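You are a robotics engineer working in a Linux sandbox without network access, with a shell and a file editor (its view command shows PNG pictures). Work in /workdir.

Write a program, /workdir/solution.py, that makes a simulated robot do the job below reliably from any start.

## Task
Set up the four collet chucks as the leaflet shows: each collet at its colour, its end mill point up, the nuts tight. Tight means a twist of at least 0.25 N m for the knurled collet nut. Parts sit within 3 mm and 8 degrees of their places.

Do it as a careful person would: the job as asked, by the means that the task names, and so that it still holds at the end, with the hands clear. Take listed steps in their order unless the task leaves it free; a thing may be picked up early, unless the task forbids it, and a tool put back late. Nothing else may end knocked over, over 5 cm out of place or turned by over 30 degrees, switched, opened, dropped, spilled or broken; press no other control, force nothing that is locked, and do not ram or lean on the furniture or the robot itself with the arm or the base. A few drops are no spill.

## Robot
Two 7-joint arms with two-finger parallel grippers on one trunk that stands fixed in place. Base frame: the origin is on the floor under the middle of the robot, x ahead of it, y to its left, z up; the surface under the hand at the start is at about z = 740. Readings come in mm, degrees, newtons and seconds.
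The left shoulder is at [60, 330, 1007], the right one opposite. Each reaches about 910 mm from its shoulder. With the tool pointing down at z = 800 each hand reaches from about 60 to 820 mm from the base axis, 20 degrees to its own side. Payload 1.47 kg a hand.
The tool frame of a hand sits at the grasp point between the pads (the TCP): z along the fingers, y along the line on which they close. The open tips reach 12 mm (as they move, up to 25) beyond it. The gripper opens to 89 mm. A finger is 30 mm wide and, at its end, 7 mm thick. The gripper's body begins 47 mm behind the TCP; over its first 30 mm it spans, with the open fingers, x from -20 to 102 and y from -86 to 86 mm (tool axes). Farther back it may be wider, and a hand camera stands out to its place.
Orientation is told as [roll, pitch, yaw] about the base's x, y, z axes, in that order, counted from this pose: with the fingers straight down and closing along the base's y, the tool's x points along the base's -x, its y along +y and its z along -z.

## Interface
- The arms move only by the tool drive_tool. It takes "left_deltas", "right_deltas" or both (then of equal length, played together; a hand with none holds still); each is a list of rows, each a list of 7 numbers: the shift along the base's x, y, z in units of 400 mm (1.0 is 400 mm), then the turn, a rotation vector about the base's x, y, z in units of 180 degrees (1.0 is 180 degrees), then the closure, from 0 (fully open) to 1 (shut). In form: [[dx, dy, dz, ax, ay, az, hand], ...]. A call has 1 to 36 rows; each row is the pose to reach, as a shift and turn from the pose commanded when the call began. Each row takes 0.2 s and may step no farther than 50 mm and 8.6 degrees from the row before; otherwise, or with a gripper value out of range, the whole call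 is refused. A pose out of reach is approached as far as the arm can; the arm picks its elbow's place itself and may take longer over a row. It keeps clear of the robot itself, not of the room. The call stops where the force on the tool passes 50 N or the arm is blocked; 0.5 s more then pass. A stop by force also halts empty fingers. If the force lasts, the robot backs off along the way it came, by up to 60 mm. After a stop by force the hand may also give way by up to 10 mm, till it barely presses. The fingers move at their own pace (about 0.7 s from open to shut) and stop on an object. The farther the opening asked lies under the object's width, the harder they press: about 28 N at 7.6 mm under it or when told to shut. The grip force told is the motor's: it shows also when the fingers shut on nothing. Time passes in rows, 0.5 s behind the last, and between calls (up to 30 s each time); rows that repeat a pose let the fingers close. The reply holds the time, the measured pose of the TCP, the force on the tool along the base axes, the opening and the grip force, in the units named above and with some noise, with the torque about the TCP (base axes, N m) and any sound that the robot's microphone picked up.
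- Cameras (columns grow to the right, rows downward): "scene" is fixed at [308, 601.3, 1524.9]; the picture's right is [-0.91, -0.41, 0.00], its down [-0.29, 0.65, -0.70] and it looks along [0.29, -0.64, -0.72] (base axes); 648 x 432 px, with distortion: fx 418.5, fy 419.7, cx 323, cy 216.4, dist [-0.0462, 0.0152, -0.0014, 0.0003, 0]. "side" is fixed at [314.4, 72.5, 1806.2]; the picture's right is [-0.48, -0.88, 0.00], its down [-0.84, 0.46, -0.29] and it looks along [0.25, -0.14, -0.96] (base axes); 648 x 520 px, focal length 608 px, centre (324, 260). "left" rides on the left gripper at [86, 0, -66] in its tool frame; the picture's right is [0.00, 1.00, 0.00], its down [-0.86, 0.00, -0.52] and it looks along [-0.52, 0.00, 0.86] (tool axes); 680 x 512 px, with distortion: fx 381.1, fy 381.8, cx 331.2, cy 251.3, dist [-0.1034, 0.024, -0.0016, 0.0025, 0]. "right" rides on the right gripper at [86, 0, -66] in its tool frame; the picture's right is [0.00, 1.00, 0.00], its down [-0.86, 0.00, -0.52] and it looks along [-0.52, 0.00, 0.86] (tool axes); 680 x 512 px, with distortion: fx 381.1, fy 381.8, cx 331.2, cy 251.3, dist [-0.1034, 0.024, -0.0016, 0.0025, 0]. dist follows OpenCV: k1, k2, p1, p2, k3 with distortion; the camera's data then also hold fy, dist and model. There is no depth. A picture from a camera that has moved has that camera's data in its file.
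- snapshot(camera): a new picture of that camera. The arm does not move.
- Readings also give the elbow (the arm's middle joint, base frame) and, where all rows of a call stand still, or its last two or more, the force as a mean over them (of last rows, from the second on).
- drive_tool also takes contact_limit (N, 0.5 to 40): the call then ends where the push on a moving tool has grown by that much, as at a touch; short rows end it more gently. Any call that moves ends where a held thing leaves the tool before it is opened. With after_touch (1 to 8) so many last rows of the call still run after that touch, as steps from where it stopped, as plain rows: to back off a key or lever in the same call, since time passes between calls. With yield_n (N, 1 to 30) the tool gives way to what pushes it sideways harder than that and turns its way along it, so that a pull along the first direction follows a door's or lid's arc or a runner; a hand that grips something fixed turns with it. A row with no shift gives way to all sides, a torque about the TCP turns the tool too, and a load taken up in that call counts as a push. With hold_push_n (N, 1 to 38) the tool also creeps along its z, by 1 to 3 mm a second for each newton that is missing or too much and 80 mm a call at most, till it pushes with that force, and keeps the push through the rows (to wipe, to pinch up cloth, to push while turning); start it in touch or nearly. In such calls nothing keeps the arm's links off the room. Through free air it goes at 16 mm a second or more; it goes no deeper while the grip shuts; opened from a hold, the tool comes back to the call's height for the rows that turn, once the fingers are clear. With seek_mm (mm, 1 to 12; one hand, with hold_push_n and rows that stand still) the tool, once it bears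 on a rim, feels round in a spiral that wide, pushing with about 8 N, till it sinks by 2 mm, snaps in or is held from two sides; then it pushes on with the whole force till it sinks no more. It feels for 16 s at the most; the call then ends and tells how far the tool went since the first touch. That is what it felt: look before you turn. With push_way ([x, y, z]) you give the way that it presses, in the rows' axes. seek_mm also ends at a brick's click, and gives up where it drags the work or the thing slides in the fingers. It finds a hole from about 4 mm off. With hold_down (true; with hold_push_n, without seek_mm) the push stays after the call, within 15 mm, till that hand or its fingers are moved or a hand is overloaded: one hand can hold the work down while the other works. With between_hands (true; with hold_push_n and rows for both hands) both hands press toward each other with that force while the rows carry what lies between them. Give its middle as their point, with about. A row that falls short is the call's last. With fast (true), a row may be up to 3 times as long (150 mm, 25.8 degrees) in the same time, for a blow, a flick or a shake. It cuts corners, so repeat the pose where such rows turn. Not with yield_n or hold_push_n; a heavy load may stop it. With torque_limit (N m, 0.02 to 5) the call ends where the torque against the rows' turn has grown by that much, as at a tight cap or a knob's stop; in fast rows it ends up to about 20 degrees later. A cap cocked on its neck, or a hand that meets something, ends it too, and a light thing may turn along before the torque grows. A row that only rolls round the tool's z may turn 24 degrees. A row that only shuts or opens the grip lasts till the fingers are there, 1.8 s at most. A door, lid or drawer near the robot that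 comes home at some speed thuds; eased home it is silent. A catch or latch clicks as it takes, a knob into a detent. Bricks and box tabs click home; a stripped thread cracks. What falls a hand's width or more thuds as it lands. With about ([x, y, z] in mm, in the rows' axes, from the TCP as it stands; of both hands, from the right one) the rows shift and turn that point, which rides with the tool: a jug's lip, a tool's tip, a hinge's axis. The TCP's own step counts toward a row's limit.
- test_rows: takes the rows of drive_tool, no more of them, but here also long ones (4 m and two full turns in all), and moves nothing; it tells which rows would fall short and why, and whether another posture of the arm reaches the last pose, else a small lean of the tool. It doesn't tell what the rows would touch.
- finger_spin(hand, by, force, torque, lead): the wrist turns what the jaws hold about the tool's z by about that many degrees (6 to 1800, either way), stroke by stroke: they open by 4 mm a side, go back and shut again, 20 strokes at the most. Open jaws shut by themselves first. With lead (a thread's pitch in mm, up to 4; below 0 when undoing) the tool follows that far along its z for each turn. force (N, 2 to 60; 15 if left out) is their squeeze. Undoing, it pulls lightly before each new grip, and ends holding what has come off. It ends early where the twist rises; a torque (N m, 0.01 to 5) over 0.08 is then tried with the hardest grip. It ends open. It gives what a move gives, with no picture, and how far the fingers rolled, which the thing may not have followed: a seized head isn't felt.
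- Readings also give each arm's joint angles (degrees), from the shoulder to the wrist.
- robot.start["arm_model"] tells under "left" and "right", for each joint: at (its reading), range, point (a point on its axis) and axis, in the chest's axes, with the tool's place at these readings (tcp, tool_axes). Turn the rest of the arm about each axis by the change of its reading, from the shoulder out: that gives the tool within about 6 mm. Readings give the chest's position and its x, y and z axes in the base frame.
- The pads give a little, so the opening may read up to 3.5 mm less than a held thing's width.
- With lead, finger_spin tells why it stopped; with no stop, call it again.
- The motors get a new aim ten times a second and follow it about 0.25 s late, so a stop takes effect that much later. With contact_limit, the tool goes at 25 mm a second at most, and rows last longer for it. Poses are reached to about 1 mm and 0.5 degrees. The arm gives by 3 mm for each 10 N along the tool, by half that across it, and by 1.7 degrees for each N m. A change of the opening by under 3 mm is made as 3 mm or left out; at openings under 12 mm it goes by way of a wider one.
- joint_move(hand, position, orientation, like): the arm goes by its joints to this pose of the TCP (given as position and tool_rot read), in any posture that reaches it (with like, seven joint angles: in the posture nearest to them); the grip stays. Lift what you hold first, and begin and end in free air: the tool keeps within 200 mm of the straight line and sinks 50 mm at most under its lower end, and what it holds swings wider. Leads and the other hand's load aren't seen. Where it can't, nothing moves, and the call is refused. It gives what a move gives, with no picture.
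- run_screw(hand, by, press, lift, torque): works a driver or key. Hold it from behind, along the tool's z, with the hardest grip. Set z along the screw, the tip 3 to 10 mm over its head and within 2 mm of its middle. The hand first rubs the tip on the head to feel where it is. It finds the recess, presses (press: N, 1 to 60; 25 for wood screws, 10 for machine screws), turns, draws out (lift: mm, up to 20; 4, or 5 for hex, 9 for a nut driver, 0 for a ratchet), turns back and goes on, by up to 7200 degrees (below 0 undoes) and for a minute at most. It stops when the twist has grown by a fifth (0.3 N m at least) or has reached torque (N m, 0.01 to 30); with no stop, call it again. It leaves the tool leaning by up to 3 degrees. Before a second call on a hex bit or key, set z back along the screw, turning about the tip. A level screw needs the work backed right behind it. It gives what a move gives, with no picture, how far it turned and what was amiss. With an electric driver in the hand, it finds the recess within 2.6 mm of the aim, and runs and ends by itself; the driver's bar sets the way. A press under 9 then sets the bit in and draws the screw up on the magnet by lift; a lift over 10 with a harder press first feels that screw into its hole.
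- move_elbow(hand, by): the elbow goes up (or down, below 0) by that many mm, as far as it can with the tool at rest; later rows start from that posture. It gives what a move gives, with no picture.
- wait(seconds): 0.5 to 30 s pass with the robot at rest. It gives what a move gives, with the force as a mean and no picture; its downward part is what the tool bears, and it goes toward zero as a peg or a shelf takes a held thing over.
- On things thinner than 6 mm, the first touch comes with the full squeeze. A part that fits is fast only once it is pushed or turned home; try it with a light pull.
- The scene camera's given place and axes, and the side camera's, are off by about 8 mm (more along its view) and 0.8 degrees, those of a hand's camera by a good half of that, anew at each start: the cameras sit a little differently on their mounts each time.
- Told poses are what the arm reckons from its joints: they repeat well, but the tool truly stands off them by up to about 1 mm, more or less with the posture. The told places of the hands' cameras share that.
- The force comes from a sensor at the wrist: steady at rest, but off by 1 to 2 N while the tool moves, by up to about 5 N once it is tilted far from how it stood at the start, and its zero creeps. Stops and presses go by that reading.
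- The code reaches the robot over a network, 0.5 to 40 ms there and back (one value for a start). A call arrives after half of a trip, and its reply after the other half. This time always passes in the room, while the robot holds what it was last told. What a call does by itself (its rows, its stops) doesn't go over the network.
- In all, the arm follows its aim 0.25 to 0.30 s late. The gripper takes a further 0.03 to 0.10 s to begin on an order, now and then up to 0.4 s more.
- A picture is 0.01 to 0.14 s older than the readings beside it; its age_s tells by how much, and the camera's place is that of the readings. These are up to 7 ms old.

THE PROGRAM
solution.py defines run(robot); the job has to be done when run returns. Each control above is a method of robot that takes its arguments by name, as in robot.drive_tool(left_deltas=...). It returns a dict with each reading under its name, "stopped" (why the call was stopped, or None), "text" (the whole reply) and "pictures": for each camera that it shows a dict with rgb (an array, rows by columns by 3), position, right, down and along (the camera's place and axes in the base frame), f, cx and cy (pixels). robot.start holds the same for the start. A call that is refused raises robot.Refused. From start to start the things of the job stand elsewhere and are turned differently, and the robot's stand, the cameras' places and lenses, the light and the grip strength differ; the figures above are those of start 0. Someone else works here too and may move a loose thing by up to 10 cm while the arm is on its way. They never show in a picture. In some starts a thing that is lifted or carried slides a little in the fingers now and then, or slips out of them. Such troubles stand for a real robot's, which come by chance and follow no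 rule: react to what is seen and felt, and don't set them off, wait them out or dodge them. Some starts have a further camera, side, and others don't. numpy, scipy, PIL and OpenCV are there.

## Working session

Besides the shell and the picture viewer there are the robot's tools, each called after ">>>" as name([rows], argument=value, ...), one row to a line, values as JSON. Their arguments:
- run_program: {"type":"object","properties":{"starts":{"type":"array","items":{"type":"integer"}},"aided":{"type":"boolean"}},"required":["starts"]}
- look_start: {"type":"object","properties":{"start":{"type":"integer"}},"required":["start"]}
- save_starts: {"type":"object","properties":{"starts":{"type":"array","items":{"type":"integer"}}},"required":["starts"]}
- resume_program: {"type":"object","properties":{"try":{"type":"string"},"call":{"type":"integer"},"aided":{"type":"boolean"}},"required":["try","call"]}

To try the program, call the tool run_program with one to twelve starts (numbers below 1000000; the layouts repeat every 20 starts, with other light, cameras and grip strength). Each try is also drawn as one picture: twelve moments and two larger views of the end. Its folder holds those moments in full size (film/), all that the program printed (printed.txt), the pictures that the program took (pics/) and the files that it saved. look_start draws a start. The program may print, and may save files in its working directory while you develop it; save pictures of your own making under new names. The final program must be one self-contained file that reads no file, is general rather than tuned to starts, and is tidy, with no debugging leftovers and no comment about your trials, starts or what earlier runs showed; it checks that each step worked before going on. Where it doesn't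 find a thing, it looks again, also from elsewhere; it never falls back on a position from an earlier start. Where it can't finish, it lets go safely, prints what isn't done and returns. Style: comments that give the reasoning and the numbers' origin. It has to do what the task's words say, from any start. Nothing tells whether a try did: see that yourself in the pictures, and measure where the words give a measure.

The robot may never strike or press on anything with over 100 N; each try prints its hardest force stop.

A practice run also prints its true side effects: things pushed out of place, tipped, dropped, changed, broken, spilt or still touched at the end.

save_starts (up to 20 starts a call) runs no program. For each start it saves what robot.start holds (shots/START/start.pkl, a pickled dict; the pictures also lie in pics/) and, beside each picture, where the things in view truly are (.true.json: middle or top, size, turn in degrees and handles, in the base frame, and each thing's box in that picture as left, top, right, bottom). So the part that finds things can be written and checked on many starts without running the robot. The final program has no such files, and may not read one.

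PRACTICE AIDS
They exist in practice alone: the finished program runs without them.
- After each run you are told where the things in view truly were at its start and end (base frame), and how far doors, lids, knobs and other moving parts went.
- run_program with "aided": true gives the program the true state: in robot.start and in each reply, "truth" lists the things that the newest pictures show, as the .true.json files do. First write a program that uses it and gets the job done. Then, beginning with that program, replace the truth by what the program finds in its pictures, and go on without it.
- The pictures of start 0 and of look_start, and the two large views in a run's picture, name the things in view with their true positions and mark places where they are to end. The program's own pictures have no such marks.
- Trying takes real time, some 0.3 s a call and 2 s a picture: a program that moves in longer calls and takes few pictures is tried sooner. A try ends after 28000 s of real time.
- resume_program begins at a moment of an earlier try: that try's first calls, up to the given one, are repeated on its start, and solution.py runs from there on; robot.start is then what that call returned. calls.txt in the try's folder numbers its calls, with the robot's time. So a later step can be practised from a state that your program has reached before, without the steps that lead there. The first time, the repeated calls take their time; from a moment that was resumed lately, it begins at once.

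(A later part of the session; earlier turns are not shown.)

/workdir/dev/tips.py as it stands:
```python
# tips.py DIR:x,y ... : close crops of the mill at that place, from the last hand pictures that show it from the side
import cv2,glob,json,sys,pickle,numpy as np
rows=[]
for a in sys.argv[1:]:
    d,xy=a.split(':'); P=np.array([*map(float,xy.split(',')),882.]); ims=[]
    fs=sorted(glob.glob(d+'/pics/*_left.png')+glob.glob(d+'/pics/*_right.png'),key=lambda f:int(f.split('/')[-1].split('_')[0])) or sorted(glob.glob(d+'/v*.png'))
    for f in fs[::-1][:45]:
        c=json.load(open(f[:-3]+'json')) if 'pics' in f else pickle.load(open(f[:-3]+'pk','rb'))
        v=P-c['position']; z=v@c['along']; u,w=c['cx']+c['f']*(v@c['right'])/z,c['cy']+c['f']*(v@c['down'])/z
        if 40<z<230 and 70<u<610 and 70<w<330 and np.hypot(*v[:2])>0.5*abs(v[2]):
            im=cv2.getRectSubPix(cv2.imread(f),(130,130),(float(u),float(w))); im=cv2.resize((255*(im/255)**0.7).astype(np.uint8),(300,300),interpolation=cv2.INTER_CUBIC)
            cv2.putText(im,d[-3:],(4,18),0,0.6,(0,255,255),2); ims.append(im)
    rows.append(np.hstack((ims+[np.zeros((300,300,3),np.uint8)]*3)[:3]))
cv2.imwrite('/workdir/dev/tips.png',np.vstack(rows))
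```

>>> run_program(starts=[200,201,202,203,204,205,206,207,208,209])

```text
start 200: the program ran to its end; ended at 1147 s after 540 calls; force stops 0; side effects: none; picture: runs/032_start200/film.png
truly, at the start (base frame, mm): setting block middle [551.0, 28.0, 774.0], turned -52.0 degrees; collet chuck middle [530.0, 360.0, 808.0], turned 90.0 degrees; red collet middle [587.0, -246.0, 763.0], turned 90.0 degrees; six millimetre end mill middle [647.0, -314.0, 774.0], turned 90.0 degrees; collet chuck middle [465.0, 300.0, 792.0], turned -55.0 degrees; yellow collet middle [718.0, -430.0, 757.0], turned 86.0 degrees; eight millimetre end mill middle [647.0, -178.0, 777.0], turned 90.0 degrees; collet chuck middle [610.0, 360.0, 808.0], turned -180.0 degrees; green collet middle [587.0, -178.0, 763.0], turned 90.0 degrees; ten millimetre end mill middle [647.0, -382.0, 782.0], turned 90.0 degrees; collet chuck middle [610.0, 280.0, 808.0], turned 90.0 degrees; blue collet middle [587.0, -314.0, 763.0], turned 90.0 degrees; twelve millimetre end mill middle [647.0, -246.0, 787.0], turned 90.0 degrees; knurled collet nut middle [521.0, -178.0, 767.0], turned 90.0 degrees; knurled collet nut middle [521.0, -246.0, 767.0], turned 90.0 degrees; knurled collet nut middle [473.0, -320.0, 759.0], turned 59.0 degrees
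truly, at the end (base frame, mm): setting block middle [551.0, 28.0, 774.0], turned -52.0 degrees; collet chuck middle [572.0, 0.0, 806.0], turned 126.0 degrees; red collet middle [487.0, 110.0, 850.0], turned 111.0 degrees; six millimetre end mill middle [486.0, 110.0, 861.0], turned -175.0 degrees; collet chuck middle [615.0, -56.0, 806.0], turned -51.0 degrees; yellow collet middle [529.0, 55.0, 850.0], turned 59.0 degrees; eight millimetre end mill middle [529.0, 55.0, 864.0], turned 169.0 degrees; collet chuck middle [486.0, 111.0, 806.0], turned -54.0 degrees; green collet middle [572.0, 0.0, 850.0], turned 104.0 degrees; ten millimetre end mill middle [572.0, 0.0, 869.0], turned -162.0 degrees; collet chuck middle [529.0, 55.0, 806.0], turned -51.0 degrees; blue collet middle [614.0, -56.0, 850.0], turned 128.0 degrees; twelve millimetre end mill middle [614.0, -56.0, 874.0], turned -164.0 degrees; knurled collet nut middle [486.0, 111.0, 861.0], turned 49.0 degrees; knurled collet nut middle [529.0, 55.0, 861.0], turned 155.0 degrees; knurled collet nut middle [615.0, -56.0, 861.0], turned 15.0 degrees
collet for the blue socket: the part slipped out of the right hand; looking again
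The red chuck is set up.
The yellow chuck is set up.
The green chuck is set up.
The blue chuck is set up.

start 201: the program ran to its end; ended at 1005 s after 449 calls; force stops 0; side effects: none; picture: runs/032_start201/film.png
truly, at the start (base frame, mm): setting block middle [577.0, 85.0, 774.0], turned -62.0 degrees; collet chuck middle [580.0, 410.0, 808.0], turned 90.0 degrees; red collet middle [644.0, -190.0, 763.0], turned 90.0 degrees; six millimetre end mill middle [704.0, -257.0, 774.0], turned 90.0 degrees; collet chuck middle [511.0, 335.0, 792.0], turned -80.0 degrees; yellow collet middle [629.0, -408.0, 757.0], turned -39.0 degrees; eight millimetre end mill middle [703.0, -121.0, 777.0], turned 90.0 degrees; collet chuck middle [660.0, 410.0, 808.0], turned -180.0 degrees; green collet middle [643.0, -122.0, 763.0], turned 90.0 degrees; ten millimetre end mill middle [705.0, -325.0, 782.0], turned 90.0 degrees; collet chuck middle [660.0, 330.0, 808.0], turned 90.0 degrees; blue collet middle [644.0, -258.0, 763.0], turned 90.0 degrees; twelve millimetre end mill middle [704.0, -189.0, 787.0], turned 90.0 degrees; knurled collet nut middle [577.0, -122.0, 767.0], turned 90.0 degrees; knurled collet nut middle [578.0, -190.0, 767.0], turned 90.0 degrees; knurled collet nut middle [503.0, -231.0, 751.0], turned 149.0 degrees
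truly, at the end (base frame, mm): setting block middle [577.0, 85.0, 774.0], turned -62.0 degrees; collet chuck middle [593.0, 54.0, 806.0], turned 119.0 degrees; red collet middle [528.0, 178.0, 850.0], turned 179.0 degrees; six millimetre end mill middle [528.0, 178.0, 861.0], turned 174.0 degrees; collet chuck middle [626.0, -7.0, 806.0], turned 119.0 degrees; yellow collet middle [561.0, 116.0, 850.0], turned 31.0 degrees; eight millimetre end mill middle [561.0, 116.0, 864.0], turned 131.0 degrees; collet chuck middle [528.0, 179.0, 806.0], turned 119.0 degrees; green collet middle [593.0, 54.0, 850.0], turned 146.0 degrees; ten millimetre end mill middle [593.0, 54.0, 869.0], turned 176.0 degrees; collet chuck middle [561.0, 116.0, 806.0], turned 118.0 degrees; blue collet middle [626.0, -7.0, 850.0], turned 179.0 degrees; twelve millimetre end mill middle [626.0, -7.0, 874.0], turned 133.0 degrees; knurled collet nut middle [528.0, 179.0, 861.0], turned 99.0 degrees; knurled collet nut middle [561.0, 116.0, 861.0], turned 148.0 degrees; knurled collet nut middle [626.0, -7.0, 861.0], turned -173.0 degrees
The red chuck is set up.
The yellow chuck is set up.
The green chuck is set up.
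The blue chuck is set up.

start 202: the program ran to its end; ended at 1134 s after 541 calls; force stops 0; side effects: none; picture: runs/032_start202/film.png
truly, at the start (base frame, mm): setting block middle [593.0, -4.0, 774.0], turned -12.0 degrees; collet chuck middle [580.0, 255.0, 808.0], turned 93.0 degrees; red collet middle [637.0, -346.0, 763.0], turned 90.0 degrees; six millimetre end mill middle [697.0, -414.0, 774.0], turned 90.0 degrees; collet chuck middle [473.0, 210.0, 792.0], turned 106.0 degrees; yellow collet middle [746.0, -557.0, 757.0], turned -171.0 degrees; eight millimetre end mill middle [697.0, -278.0, 777.0], turned 90.0 degrees; collet chuck middle [659.0, 259.0, 808.0], turned -177.0 degrees; green collet middle [637.0, -278.0, 763.0], turned 90.0 degrees; ten millimetre end mill middle [697.0, -482.0, 782.0], turned 90.0 degrees; collet chuck middle [664.0, 179.0, 808.0], turned 93.0 degrees; blue collet middle [637.0, -414.0, 763.0], turned 90.0 degrees; twelve millimetre end mill middle [697.0, -346.0, 787.0], turned 90.0 degrees; knurled collet nut middle [580.0, -253.0, 767.0], turned -162.0 degrees; knurled collet nut middle [578.0, -354.0, 767.0], turned -92.0 degrees; knurled collet nut middle [491.0, -407.0, 751.0], turned -171.0 degrees
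truly, at the end (base frame, mm): setting block middle [567.0, -27.0, 774.0], turned -11.0 degrees; collet chuck middle [532.0, -20.0, 806.0], turned 168.0 degrees; red collet middle [463.0, -8.0, 850.0], turned 82.0 degrees; six millimetre end mill middle [463.0, -8.0, 861.0], turned -125.0 degrees; collet chuck middle [670.0, -47.0, 806.0], turned 168.0 degrees; yellow collet middle [532.0, -20.0, 850.0], turned -141.0 degrees; eight millimetre end mill middle [532.0, -21.0, 864.0], turned 93.0 degrees; collet chuck middle [601.0, -34.0, 806.0], turned 171.0 degrees; green collet middle [601.0, -34.0, 850.0], turned 140.0 degrees; ten millimetre end mill middle [601.0, -34.0, 869.0], turned 126.0 degrees; collet chuck middle [463.0, -8.0, 806.0], turned 171.0 degrees; blue collet middle [670.0, -47.0, 850.0], turned 156.0 degrees; twelve millimetre end mill middle [670.0, -46.0, 874.0], turned 105.0 degrees; knurled collet nut middle [532.0, -20.0, 861.0], turned 130.0 degrees; knurled collet nut middle [670.0, -47.0, 861.0], turned -134.0 degrees; knurled collet nut middle [601.0, -34.0, 861.0], turned 121.0 degrees
nut for the green socket: the part slipped out of the right hand; looking again
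The red chuck is set up.
The yellow chuck is set up.
The green chuck is set up.
The blue chuck is set up.

start 203: the program ran to its end; ended at 1150 s after 542 calls; force stops 0; side effects: none; picture: runs/032_start203/film.png
truly, at the start (base frame, mm): setting block middle [609.0, 77.0, 774.0], turned -27.0 degrees; collet chuck middle [562.0, 413.0, 808.0], turned 99.0 degrees; red collet middle [644.0, -189.0, 763.0], turned 91.0 degrees; six millimetre end mill middle [705.0, -257.0, 774.0], turned 91.0 degrees; collet chuck middle [512.0, 304.0, 792.0], turned 25.0 degrees; yellow collet middle [666.0, -453.0, 757.0], turned -61.0 degrees; eight millimetre end mill middle [703.0, -121.0, 777.0], turned 91.0 degrees; collet chuck middle [641.0, 425.0, 808.0], turned -171.0 degrees; green collet middle [643.0, -121.0, 763.0], turned 91.0 degrees; ten millimetre end mill middle [706.0, -325.0, 782.0], turned 91.0 degrees; collet chuck middle [653.0, 346.0, 808.0], turned 99.0 degrees; blue collet middle [645.0, -257.0, 763.0], turned 91.0 degrees; twelve millimetre end mill middle [704.0, -189.0, 787.0], turned 91.0 degrees; knurled collet nut middle [577.0, -122.0, 767.0], turned 91.0 degrees; knurled collet nut middle [578.0, -190.0, 767.0], turned 91.0 degrees; knurled collet nut middle [523.0, -294.0, 751.0], turned 167.0 degrees
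truly, at the end (base frame, mm): setting block middle [585.0, 91.0, 774.0], turned -27.0 degrees; collet chuck middle [554.0, 107.0, 806.0], turned 154.0 degrees; red collet middle [492.0, 139.0, 850.0], turned -160.0 degrees; six millimetre end mill middle [492.0, 138.0, 861.0], turned -149.0 degrees; collet chuck middle [679.0, 43.0, 806.0], turned 153.0 degrees; yellow collet middle [554.0, 107.0, 850.0], turned -21.0 degrees; eight millimetre end mill middle [554.0, 107.0, 864.0], turned 147.0 degrees; collet chuck middle [617.0, 75.0, 806.0], turned 152.0 degrees; green collet middle [616.0, 75.0, 850.0], turned 121.0 degrees; ten millimetre end mill middle [616.0, 75.0, 869.0], turned 120.0 degrees; collet chuck middle [492.0, 139.0, 806.0], turned 154.0 degrees; blue collet middle [678.0, 43.0, 850.0], turned -178.0 degrees; twelve millimetre end mill middle [678.0, 42.0, 874.0], turned 146.0 degrees; knurled collet nut middle [492.0, 139.0, 861.0], turned -179.0 degrees; knurled collet nut middle [554.0, 107.0, 861.0], turned 61.0 degrees; knurled collet nut middle [679.0, 43.0, 861.0], turned -117.0 degrees
nut for the blue socket: the part slipped out of the right hand; looking again
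The red chuck is set up.
The yellow chuck is set up.
The green chuck is set up.
The blue chuck is set up.

start 204: the program ran to its end; ended at 1200 s after 578 calls; force stops 0; side effects: none; picture: runs/032_start204/film.png
truly, at the start (base frame, mm): setting block middle [564.0, 112.0, 774.0], turned -137.0 degrees; collet chuck middle [580.0, 410.0, 808.0], turned 90.0 degrees; red collet middle [637.0, -196.0, 763.0], turned 90.0 degrees; six millimetre end mill middle [697.0, -264.0, 774.0], turned 90.0 degrees; collet chuck middle [476.0, 355.0, 792.0], turned -43.0 degrees; yellow collet middle [736.0, -435.0, 757.0], turned 101.0 degrees; eight millimetre end mill middle [697.0, -128.0, 777.0], turned 90.0 degrees; collet chuck middle [660.0, 410.0, 808.0], turned 180.0 degrees; green collet middle [637.0, -128.0, 763.0], turned 90.0 degrees; ten millimetre end mill middle [697.0, -332.0, 782.0], turned 90.0 degrees; collet chuck middle [660.0, 330.0, 808.0], turned 90.0 degrees; blue collet middle [637.0, -264.0, 763.0], turned 90.0 degrees; twelve millimetre end mill middle [697.0, -196.0, 787.0], turned 90.0 degrees; knurled collet nut middle [571.0, -128.0, 767.0], turned 90.0 degrees; knurled collet nut middle [480.0, -186.0, 751.0], turned -69.0 degrees; knurled collet nut middle [567.0, -281.0, 767.0], turned -87.0 degrees
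truly, at the end (base frame, mm): setting block middle [564.0, 112.0, 774.0], turned -137.0 degrees; collet chuck middle [538.0, 88.0, 806.0], turned 44.0 degrees; red collet middle [640.0, 183.0, 850.0], turned 163.0 degrees; six millimetre end mill middle [640.0, 183.0, 861.0], turned 157.0 degrees; collet chuck middle [488.0, 40.0, 806.0], turned 45.0 degrees; yellow collet middle [590.0, 136.0, 850.0], turned -174.0 degrees; eight millimetre end mill middle [589.0, 136.0, 864.0], turned 126.0 degrees; collet chuck middle [641.0, 183.0, 806.0], turned -136.0 degrees; green collet middle [539.0, 88.0, 850.0], turned 103.0 degrees; ten millimetre end mill middle [539.0, 88.0, 869.0], turned 0.0 degrees; collet chuck middle [589.0, 136.0, 806.0], turned -138.0 degrees; blue collet middle [487.0, 40.0, 850.0], turned -165.0 degrees; twelve millimetre end mill middle [487.0, 40.0, 874.0], turned 105.0 degrees; knurled collet nut middle [589.0, 136.0, 861.0], turned 179.0 degrees; knurled collet nut middle [488.0, 40.0, 861.0], turned 12.0 degrees; knurled collet nut middle [538.0, 88.0, 861.0], turned -105.0 degrees
nut for the red socket: the left hand found 0.0 mm in place of 42.0; looking again
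The red chuck is set up.
The yellow chuck is set up.
The green chuck is set up.
The blue chuck is set up.

start 205: the program ran to its end; ended at 1164 s after 584 calls; force stops 0; side effects: none; picture: runs/032_start205/film.png
truly, at the start (base frame, mm): setting block middle [567.0, -40.0, 774.0], turned -16.0 degrees; collet chuck middle [579.0, 243.0, 808.0], turned 88.0 degrees; red collet middle [637.0, -346.0, 763.0], turned 90.0 degrees; six millimetre end mill middle [697.0, -414.0, 774.0], turned 90.0 degrees; collet chuck middle [479.0, 141.0, 792.0], turned 127.0 degrees; yellow collet middle [688.0, -575.0, 757.0], turned -34.0 degrees; eight millimetre end mill middle [697.0, -278.0, 777.0], turned 90.0 degrees; collet chuck middle [659.0, 239.0, 808.0], turned 178.0 degrees; green collet middle [637.0, -278.0, 763.0], turned 90.0 degrees; ten millimetre end mill middle [697.0, -482.0, 782.0], turned 90.0 degrees; collet chuck middle [656.0, 159.0, 808.0], turned 88.0 degrees; blue collet middle [637.0, -414.0, 763.0], turned 90.0 degrees; twelve millimetre end mill middle [697.0, -346.0, 787.0], turned 90.0 degrees; knurled collet nut middle [571.0, -278.0, 767.0], turned 90.0 degrees; knurled collet nut middle [571.0, -346.0, 767.0], turned 90.0 degrees; knurled collet nut middle [494.0, -408.0, 751.0], turned 48.0 degrees
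truly, at the end (base frame, mm): setting block middle [567.0, -40.0, 774.0], turned -16.0 degrees; collet chuck middle [600.0, -49.0, 806.0], turned 165.0 degrees; red collet middle [466.0, -10.0, 850.0], turned -154.0 degrees; six millimetre end mill middle [466.0, -11.0, 861.0], turned 103.0 degrees; collet chuck middle [667.0, -69.0, 806.0], turned 165.0 degrees; yellow collet middle [533.0, -31.0, 850.0], turned -165.0 degrees; eight millimetre end mill middle [533.0, -31.0, 864.0], turned 117.0 degrees; collet chuck middle [533.0, -30.0, 806.0], turned 165.0 degrees; green collet middle [601.0, -50.0, 850.0], turned -159.0 degrees; ten millimetre end mill middle [601.0, -50.0, 869.0], turned 128.0 degrees; collet chuck middle [466.0, -10.0, 806.0], turned 165.0 degrees; blue collet middle [667.0, -69.0, 850.0], turned -19.0 degrees; twelve millimetre end mill middle [668.0, -69.0, 874.0], turned 130.0 degrees; knurled collet nut middle [533.0, -30.0, 861.0], turned 103.0 degrees; knurled collet nut middle [466.0, -10.0, 861.0], turned 147.0 degrees; knurled collet nut middle [600.0, -49.0, 861.0], turned -16.0 degrees
collet for the yellow socket: the yellow collet isn't where it was; looking again
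collet for the blue socket: the part slipped out of the right hand; looking again
The red chuck is set up.
The yellow chuck is set up.
The green chuck is set up.
The blue chuck is set up.

start 206: the program ran to its end; ended at 1194 s after 552 calls; force stops 0; side effects: none; picture: runs/032_start206/film.png
truly, at the start (base frame, mm): setting block middle [645.0, 132.0, 774.0], turned -29.0 degrees; collet chuck middle [630.0, 410.0, 808.0], turned 90.0 degrees; red collet middle [687.0, -196.0, 763.0], turned 90.0 degrees; six millimetre end mill middle [747.0, -264.0, 774.0], turned 90.0 degrees; collet chuck middle [555.0, 347.0, 792.0], turned 113.0 degrees; yellow collet middle [646.0, -415.0, 757.0], turned 122.0 degrees; eight millimetre end mill middle [747.0, -128.0, 777.0], turned 90.0 degrees; collet chuck middle [710.0, 410.0, 808.0], turned -180.0 degrees; green collet middle [687.0, -128.0, 763.0], turned 90.0 degrees; ten millimetre end mill middle [747.0, -332.0, 782.0], turned 90.0 degrees; collet chuck middle [710.0, 330.0, 808.0], turned 90.0 degrees; blue collet middle [687.0, -264.0, 763.0], turned 90.0 degrees; twelve millimetre end mill middle [747.0, -196.0, 787.0], turned 90.0 degrees; knurled collet nut middle [621.0, -128.0, 767.0], turned 90.0 degrees; knurled collet nut middle [621.0, -196.0, 767.0], turned 90.0 degrees; knurled collet nut middle [546.0, -262.0, 751.0], turned 96.0 degrees
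truly, at the end (base frame, mm): setting block middle [614.0, 141.0, 774.0], turned -29.0 degrees; collet chuck middle [522.0, 192.0, 806.0], turned 152.0 degrees; red collet middle [522.0, 192.0, 850.0], turned 121.0 degrees; six millimetre end mill middle [522.0, 192.0, 861.0], turned -142.0 degrees; collet chuck middle [705.0, 90.0, 806.0], turned 152.0 degrees; yellow collet middle [583.0, 158.0, 850.0], turned -179.0 degrees; eight millimetre end mill middle [583.0, 159.0, 864.0], turned 150.0 degrees; collet chuck middle [583.0, 158.0, 806.0], turned 150.0 degrees; green collet middle [644.0, 124.0, 850.0], turned 69.0 degrees; ten millimetre end mill middle [644.0, 124.0, 869.0], turned 178.0 degrees; collet chuck middle [644.0, 124.0, 806.0], turned 150.0 degrees; blue collet middle [705.0, 90.0, 850.0], turned 152.0 degrees; twelve millimetre end mill middle [705.0, 90.0, 874.0], turned 146.0 degrees; knurled collet nut middle [522.0, 192.0, 861.0], turned 0.0 degrees; knurled collet nut middle [583.0, 158.0, 861.0], turned -49.0 degrees; knurled collet nut middle [644.0, 124.0, 861.0], turned 120.0 degrees
collet for the yellow socket: the yellow collet isn't where it was; looking again
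The red chuck is set up.
The yellow chuck is set up.
The green chuck is set up.
The blue chuck is set up.

start 207: the program ran to its end; ended at 1115 s after 462 calls; force stops 0; side effects: none; picture: runs/032_start207/film.png
truly, at the start (base frame, mm): setting block middle [601.0, 29.0, 774.0], turned -140.0 degrees; collet chuck middle [580.0, 310.0, 808.0], turned 90.0 degrees; red collet middle [637.0, -296.0, 763.0], turned 90.0 degrees; six millimetre end mill middle [697.0, -364.0, 774.0], turned 90.0 degrees; collet chuck middle [499.0, 258.0, 792.0], turned -130.0 degrees; yellow collet middle [761.0, -504.0, 757.0], turned -94.0 degrees; eight millimetre end mill middle [697.0, -228.0, 777.0], turned 90.0 degrees; collet chuck middle [660.0, 310.0, 808.0], turned -180.0 degrees; green collet middle [637.0, -228.0, 763.0], turned 90.0 degrees; ten millimetre end mill middle [697.0, -432.0, 782.0], turned 90.0 degrees; collet chuck middle [660.0, 230.0, 808.0], turned 90.0 degrees; blue collet middle [637.0, -364.0, 763.0], turned 90.0 degrees; twelve millimetre end mill middle [697.0, -296.0, 787.0], turned 90.0 degrees; knurled collet nut middle [571.0, -228.0, 767.0], turned 90.0 degrees; knurled collet nut middle [571.0, -296.0, 767.0], turned 90.0 degrees; knurled collet nut middle [527.0, -367.0, 760.0], turned -65.0 degrees
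truly, at the end (base frame, mm): setting block middle [601.0, 29.0, 774.0], turned -140.0 degrees; collet chuck middle [628.0, 51.0, 806.0], turned -139.0 degrees; red collet middle [682.0, 96.0, 850.0], turned 69.0 degrees; six millimetre end mill middle [681.0, 96.0, 861.0], turned 84.0 degrees; collet chuck middle [520.0, -38.0, 806.0], turned -139.0 degrees; yellow collet middle [628.0, 51.0, 850.0], turned -40.0 degrees; eight millimetre end mill middle [628.0, 52.0, 864.0], turned 68.0 degrees; collet chuck middle [574.0, 7.0, 806.0], turned -139.0 degrees; green collet middle [574.0, 6.0, 850.0], turned 110.0 degrees; ten millimetre end mill middle [574.0, 6.0, 869.0], turned 127.0 degrees; collet chuck middle [681.0, 96.0, 806.0], turned -140.0 degrees; blue collet middle [521.0, -38.0, 850.0], turned -139.0 degrees; twelve millimetre end mill middle [521.0, -38.0, 874.0], turned 129.0 degrees; knurled collet nut middle [681.0, 96.0, 861.0], turned 70.0 degrees; knurled collet nut middle [628.0, 51.0, 861.0], turned 69.0 degrees; knurled collet nut middle [520.0, -38.0, 861.0], turned -5.0 degrees
The red chuck is set up.
The yellow chuck is set up.
The green chuck is set up.
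The blue chuck is set up.

start 208: the program ran to its end; ended at 1006 s after 450 calls; force stops 0; side effects: none; picture: runs/032_start208/film.png
truly, at the start (base frame, mm): setting block middle [558.0, 158.0, 774.0], turned 18.0 degrees; collet chuck middle [573.0, 428.0, 808.0], turned 92.0 degrees; red collet middle [633.0, -187.0, 763.0], turned 91.0 degrees; six millimetre end mill middle [695.0, -254.0, 774.0], turned 91.0 degrees; collet chuck middle [488.0, 355.0, 792.0], turned 79.0 degrees; yellow collet middle [637.0, -323.0, 763.0], turned 91.0 degrees; eight millimetre end mill middle [692.0, -118.0, 777.0], turned 91.0 degrees; collet chuck middle [653.0, 431.0, 808.0], turned -178.0 degrees; green collet middle [632.0, -119.0, 763.0], turned 91.0 degrees; ten millimetre end mill middle [697.0, -322.0, 782.0], turned 91.0 degrees; collet chuck middle [655.0, 351.0, 808.0], turned 92.0 degrees; blue collet middle [635.0, -255.0, 763.0], turned 91.0 degrees; twelve millimetre end mill middle [693.0, -186.0, 787.0], turned 91.0 degrees; knurled collet nut middle [575.0, -120.0, 767.0], turned -151.0 degrees; knurled collet nut middle [547.0, -225.0, 767.0], turned -150.0 degrees; knurled collet nut middle [569.0, -290.0, 767.0], turned 2.0 degrees
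truly, at the end (base frame, mm): setting block middle [558.0, 158.0, 774.0], turned 18.0 degrees; collet chuck middle [591.0, 169.0, 806.0], turned -162.0 degrees; red collet middle [458.0, 125.0, 850.0], turned 108.0 degrees; six millimetre end mill middle [458.0, 125.0, 861.0], turned 138.0 degrees; collet chuck middle [658.0, 191.0, 806.0], turned 19.0 degrees; yellow collet middle [525.0, 147.0, 850.0], turned 137.0 degrees; eight millimetre end mill middle [525.0, 147.0, 864.0], turned 133.0 degrees; collet chuck middle [525.0, 147.0, 806.0], turned -163.0 degrees; green collet middle [592.0, 169.0, 850.0], turned 78.0 degrees; ten millimetre end mill middle [592.0, 169.0, 869.0], turned -164.0 degrees; collet chuck middle [458.0, 126.0, 806.0], turned -162.0 degrees; blue collet middle [658.0, 191.0, 850.0], turned 169.0 degrees; twelve millimetre end mill middle [658.0, 191.0, 874.0], turned 163.0 degrees; knurled collet nut middle [658.0, 191.0, 861.0], turned 157.0 degrees; knurled collet nut middle [591.0, 169.0, 861.0], turned -77.0 degrees; knurled collet nut middle [525.0, 147.0, 861.0], turned -15.0 degrees
The red chuck is set up.
The yellow chuck is set up.
The green chuck is set up.
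The blue chuck is set up.

start 209: the program ran to its end; ended at 1083 s after 490 calls; force stops 0; side effects: none; picture: runs/032_start209/film.png
truly, at the start (base frame, mm): setting block middle [604.0, 93.0, 774.0], turned -154.0 degrees; collet chuck middle [578.0, 402.0, 808.0], turned 87.0 degrees; red collet middle [637.0, -196.0, 763.0], turned 90.0 degrees; six millimetre end mill middle [697.0, -264.0, 774.0], turned 90.0 degrees; collet chuck middle [485.0, 351.0, 792.0], turned 139.0 degrees; yellow collet middle [721.0, -431.0, 757.0], turned -61.0 degrees; eight millimetre end mill middle [697.0, -128.0, 777.0], turned 90.0 degrees; collet chuck middle [658.0, 398.0, 808.0], turned 177.0 degrees; green collet middle [637.0, -128.0, 763.0], turned 90.0 degrees; ten millimetre end mill middle [697.0, -332.0, 782.0], turned 90.0 degrees; collet chuck middle [654.0, 318.0, 808.0], turned 87.0 degrees; blue collet middle [637.0, -264.0, 763.0], turned 90.0 degrees; twelve millimetre end mill middle [697.0, -196.0, 787.0], turned 90.0 degrees; knurled collet nut middle [571.0, -128.0, 767.0], turned 90.0 degrees; knurled collet nut middle [571.0, -196.0, 767.0], turned 90.0 degrees; knurled collet nut middle [571.0, -264.0, 767.0], turned 90.0 degrees
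truly, at the end (base frame, mm): setting block middle [604.0, 93.0, 774.0], turned -154.0 degrees; collet chuck middle [635.0, 108.0, 806.0], turned -153.0 degrees; red collet middle [698.0, 139.0, 850.0], turned 147.0 degrees; six millimetre end mill middle [698.0, 139.0, 861.0], turned 174.0 degrees; collet chuck middle [509.0, 46.0, 806.0], turned -153.0 degrees; yellow collet middle [635.0, 108.0, 850.0], turned 58.0 degrees; eight millimetre end mill middle [635.0, 108.0, 864.0], turned 145.0 degrees; collet chuck middle [698.0, 139.0, 806.0], turned -153.0 degrees; green collet middle [572.0, 77.0, 850.0], turned 145.0 degrees; ten millimetre end mill middle [572.0, 77.0, 869.0], turned 122.0 degrees; collet chuck middle [572.0, 77.0, 806.0], turned -155.0 degrees; blue collet middle [509.0, 46.0, 850.0], turned 87.0 degrees; twelve millimetre end mill middle [509.0, 46.0, 874.0], turned 98.0 degrees; knurled collet nut middle [635.0, 108.0, 861.0], turned 161.0 degrees; knurled collet nut middle [698.0, 139.0, 861.0], turned 74.0 degrees; knurled collet nut middle [509.0, 46.0, 861.0], turned -132.0 degrees
nut for the red socket: the part slipped out of the right hand; looking again
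The red chuck is set up.
The yellow chuck is set up.
The green chuck is set up.
The blue chuck is set up.
```

```bash
cd /workdir && cmp solution.py runs/032_start209/solution.py && echo same && python3 dev/tips.py runs/032_start200:572,0 runs/032_start201:593,54 runs/032_start202:463,-8 runs/032_start203:616,75 runs/032_start204:640,183 runs/032_start205:667,-69 runs/032_start206:705,90 runs/032_start207:574,6 runs/032_start208:458,125 runs/032_start209:572,77 && python3 - <<'E'
import cv2,glob,numpy as np
t=cv2.imread('/workdir/dev/tips.png'); ims=[]
for k,s in enumerate(range(200,210)):
    im=cv2.imread(sorted(glob.glob(f'/workdir/runs/032_start{s}/film/*.png'))[-1]); h,w=im.shape[:2]
    im=cv2.resize(im[h//6:,w//12:-w//12],(450,300),interpolation=cv2.INTER_AREA); im=(255*(im/255)**0.75).astype(np.uint8)
    ims.append(np.hstack([im,t[300*k:300*k+300,:300]]))
cv2.imwrite('/workdir/dev/end032.png',np.vstack([np.hstack(ims[i:i+2]) for i in range(0,10,2)]))
E
cat runs/03[12]_*/printed.txt | grep -v "is set up" | sed 's/.*socket: //; s/left\|right//' | sort | uniq -c
```

```text
same
      1 the  hand found 0.0 mm in place of 25.4; looking again
      1 the  hand found 0.0 mm in place of 42.0; looking again
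      1 the nut isn't where it was; looking again
      7 the part slipped out of the  hand; looking again
      2 the yellow collet isn't where it was; looking again
```

View /workdir/dev/end032.png

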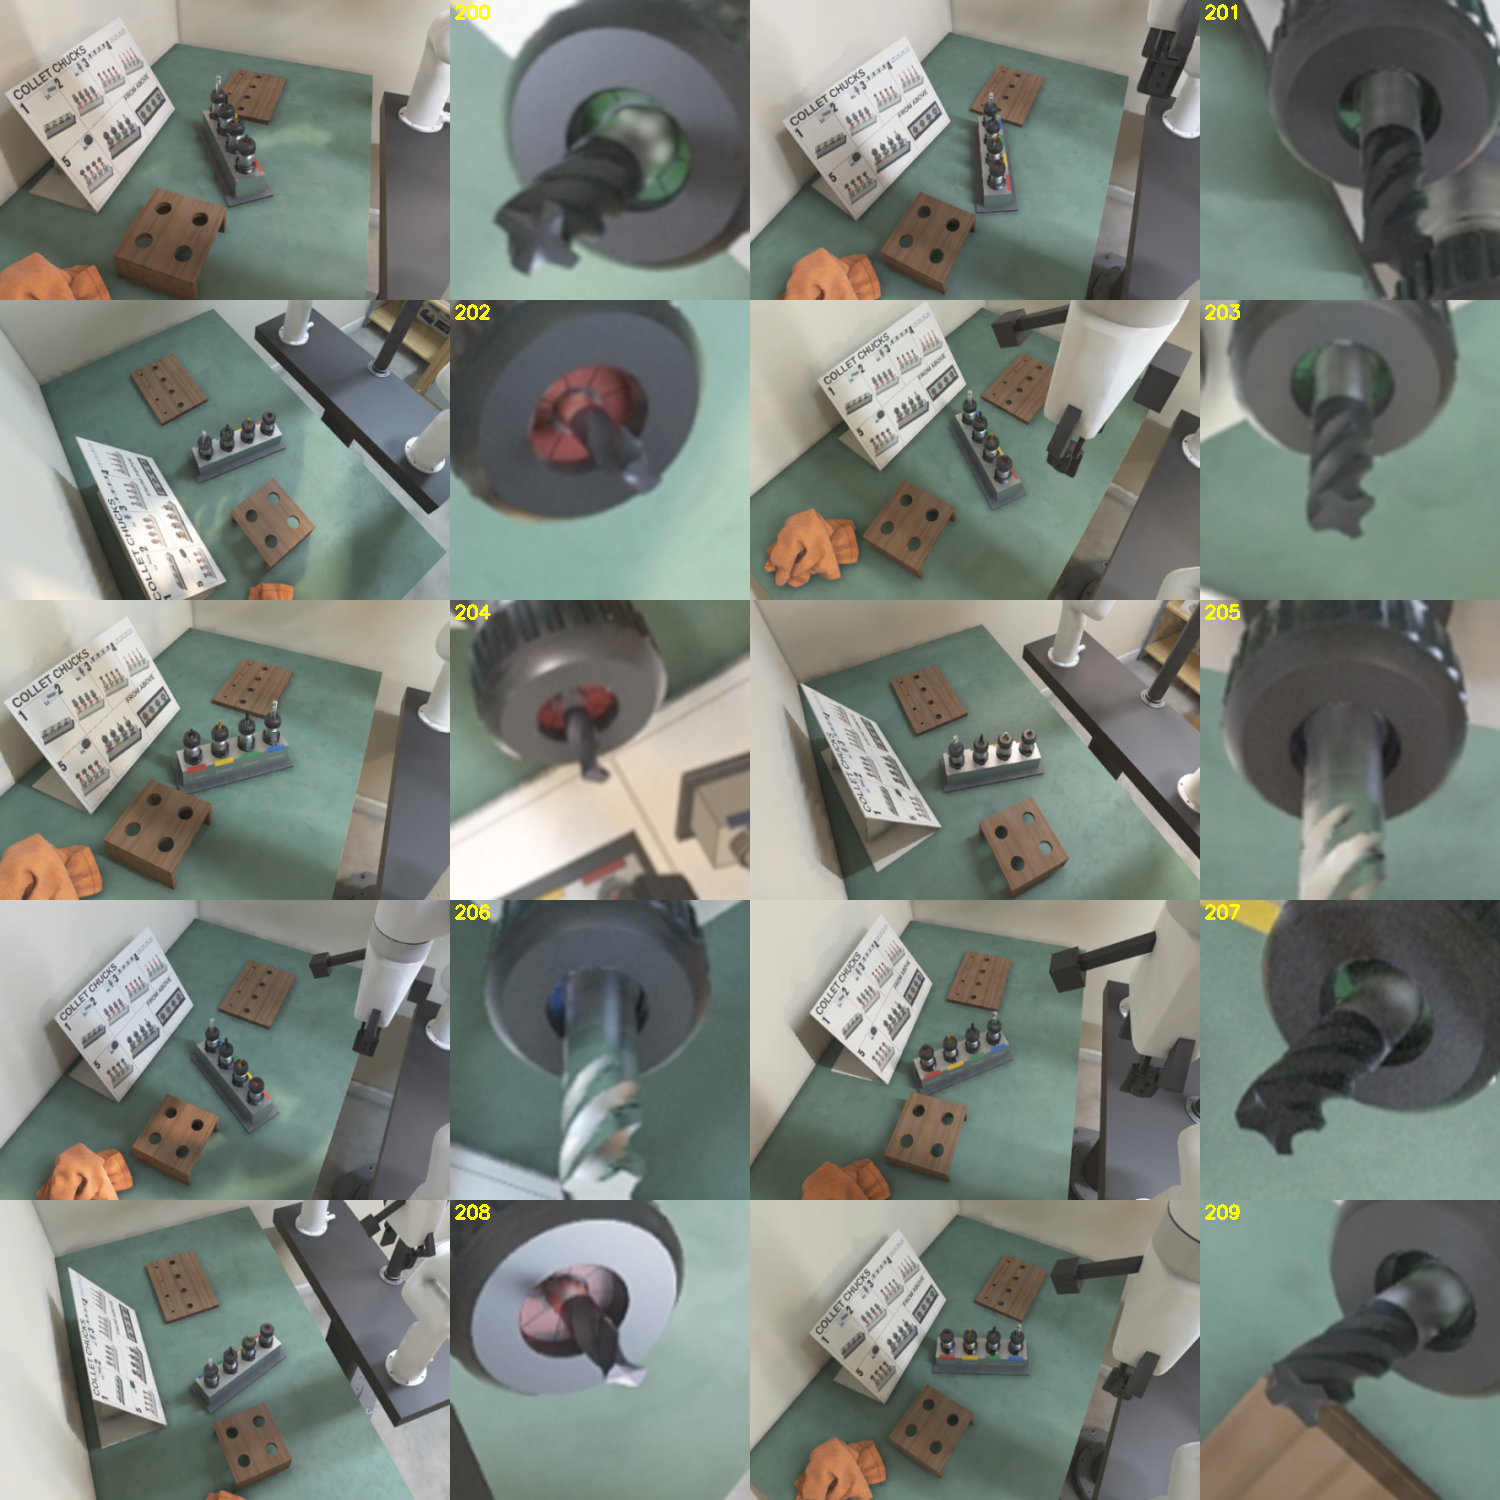

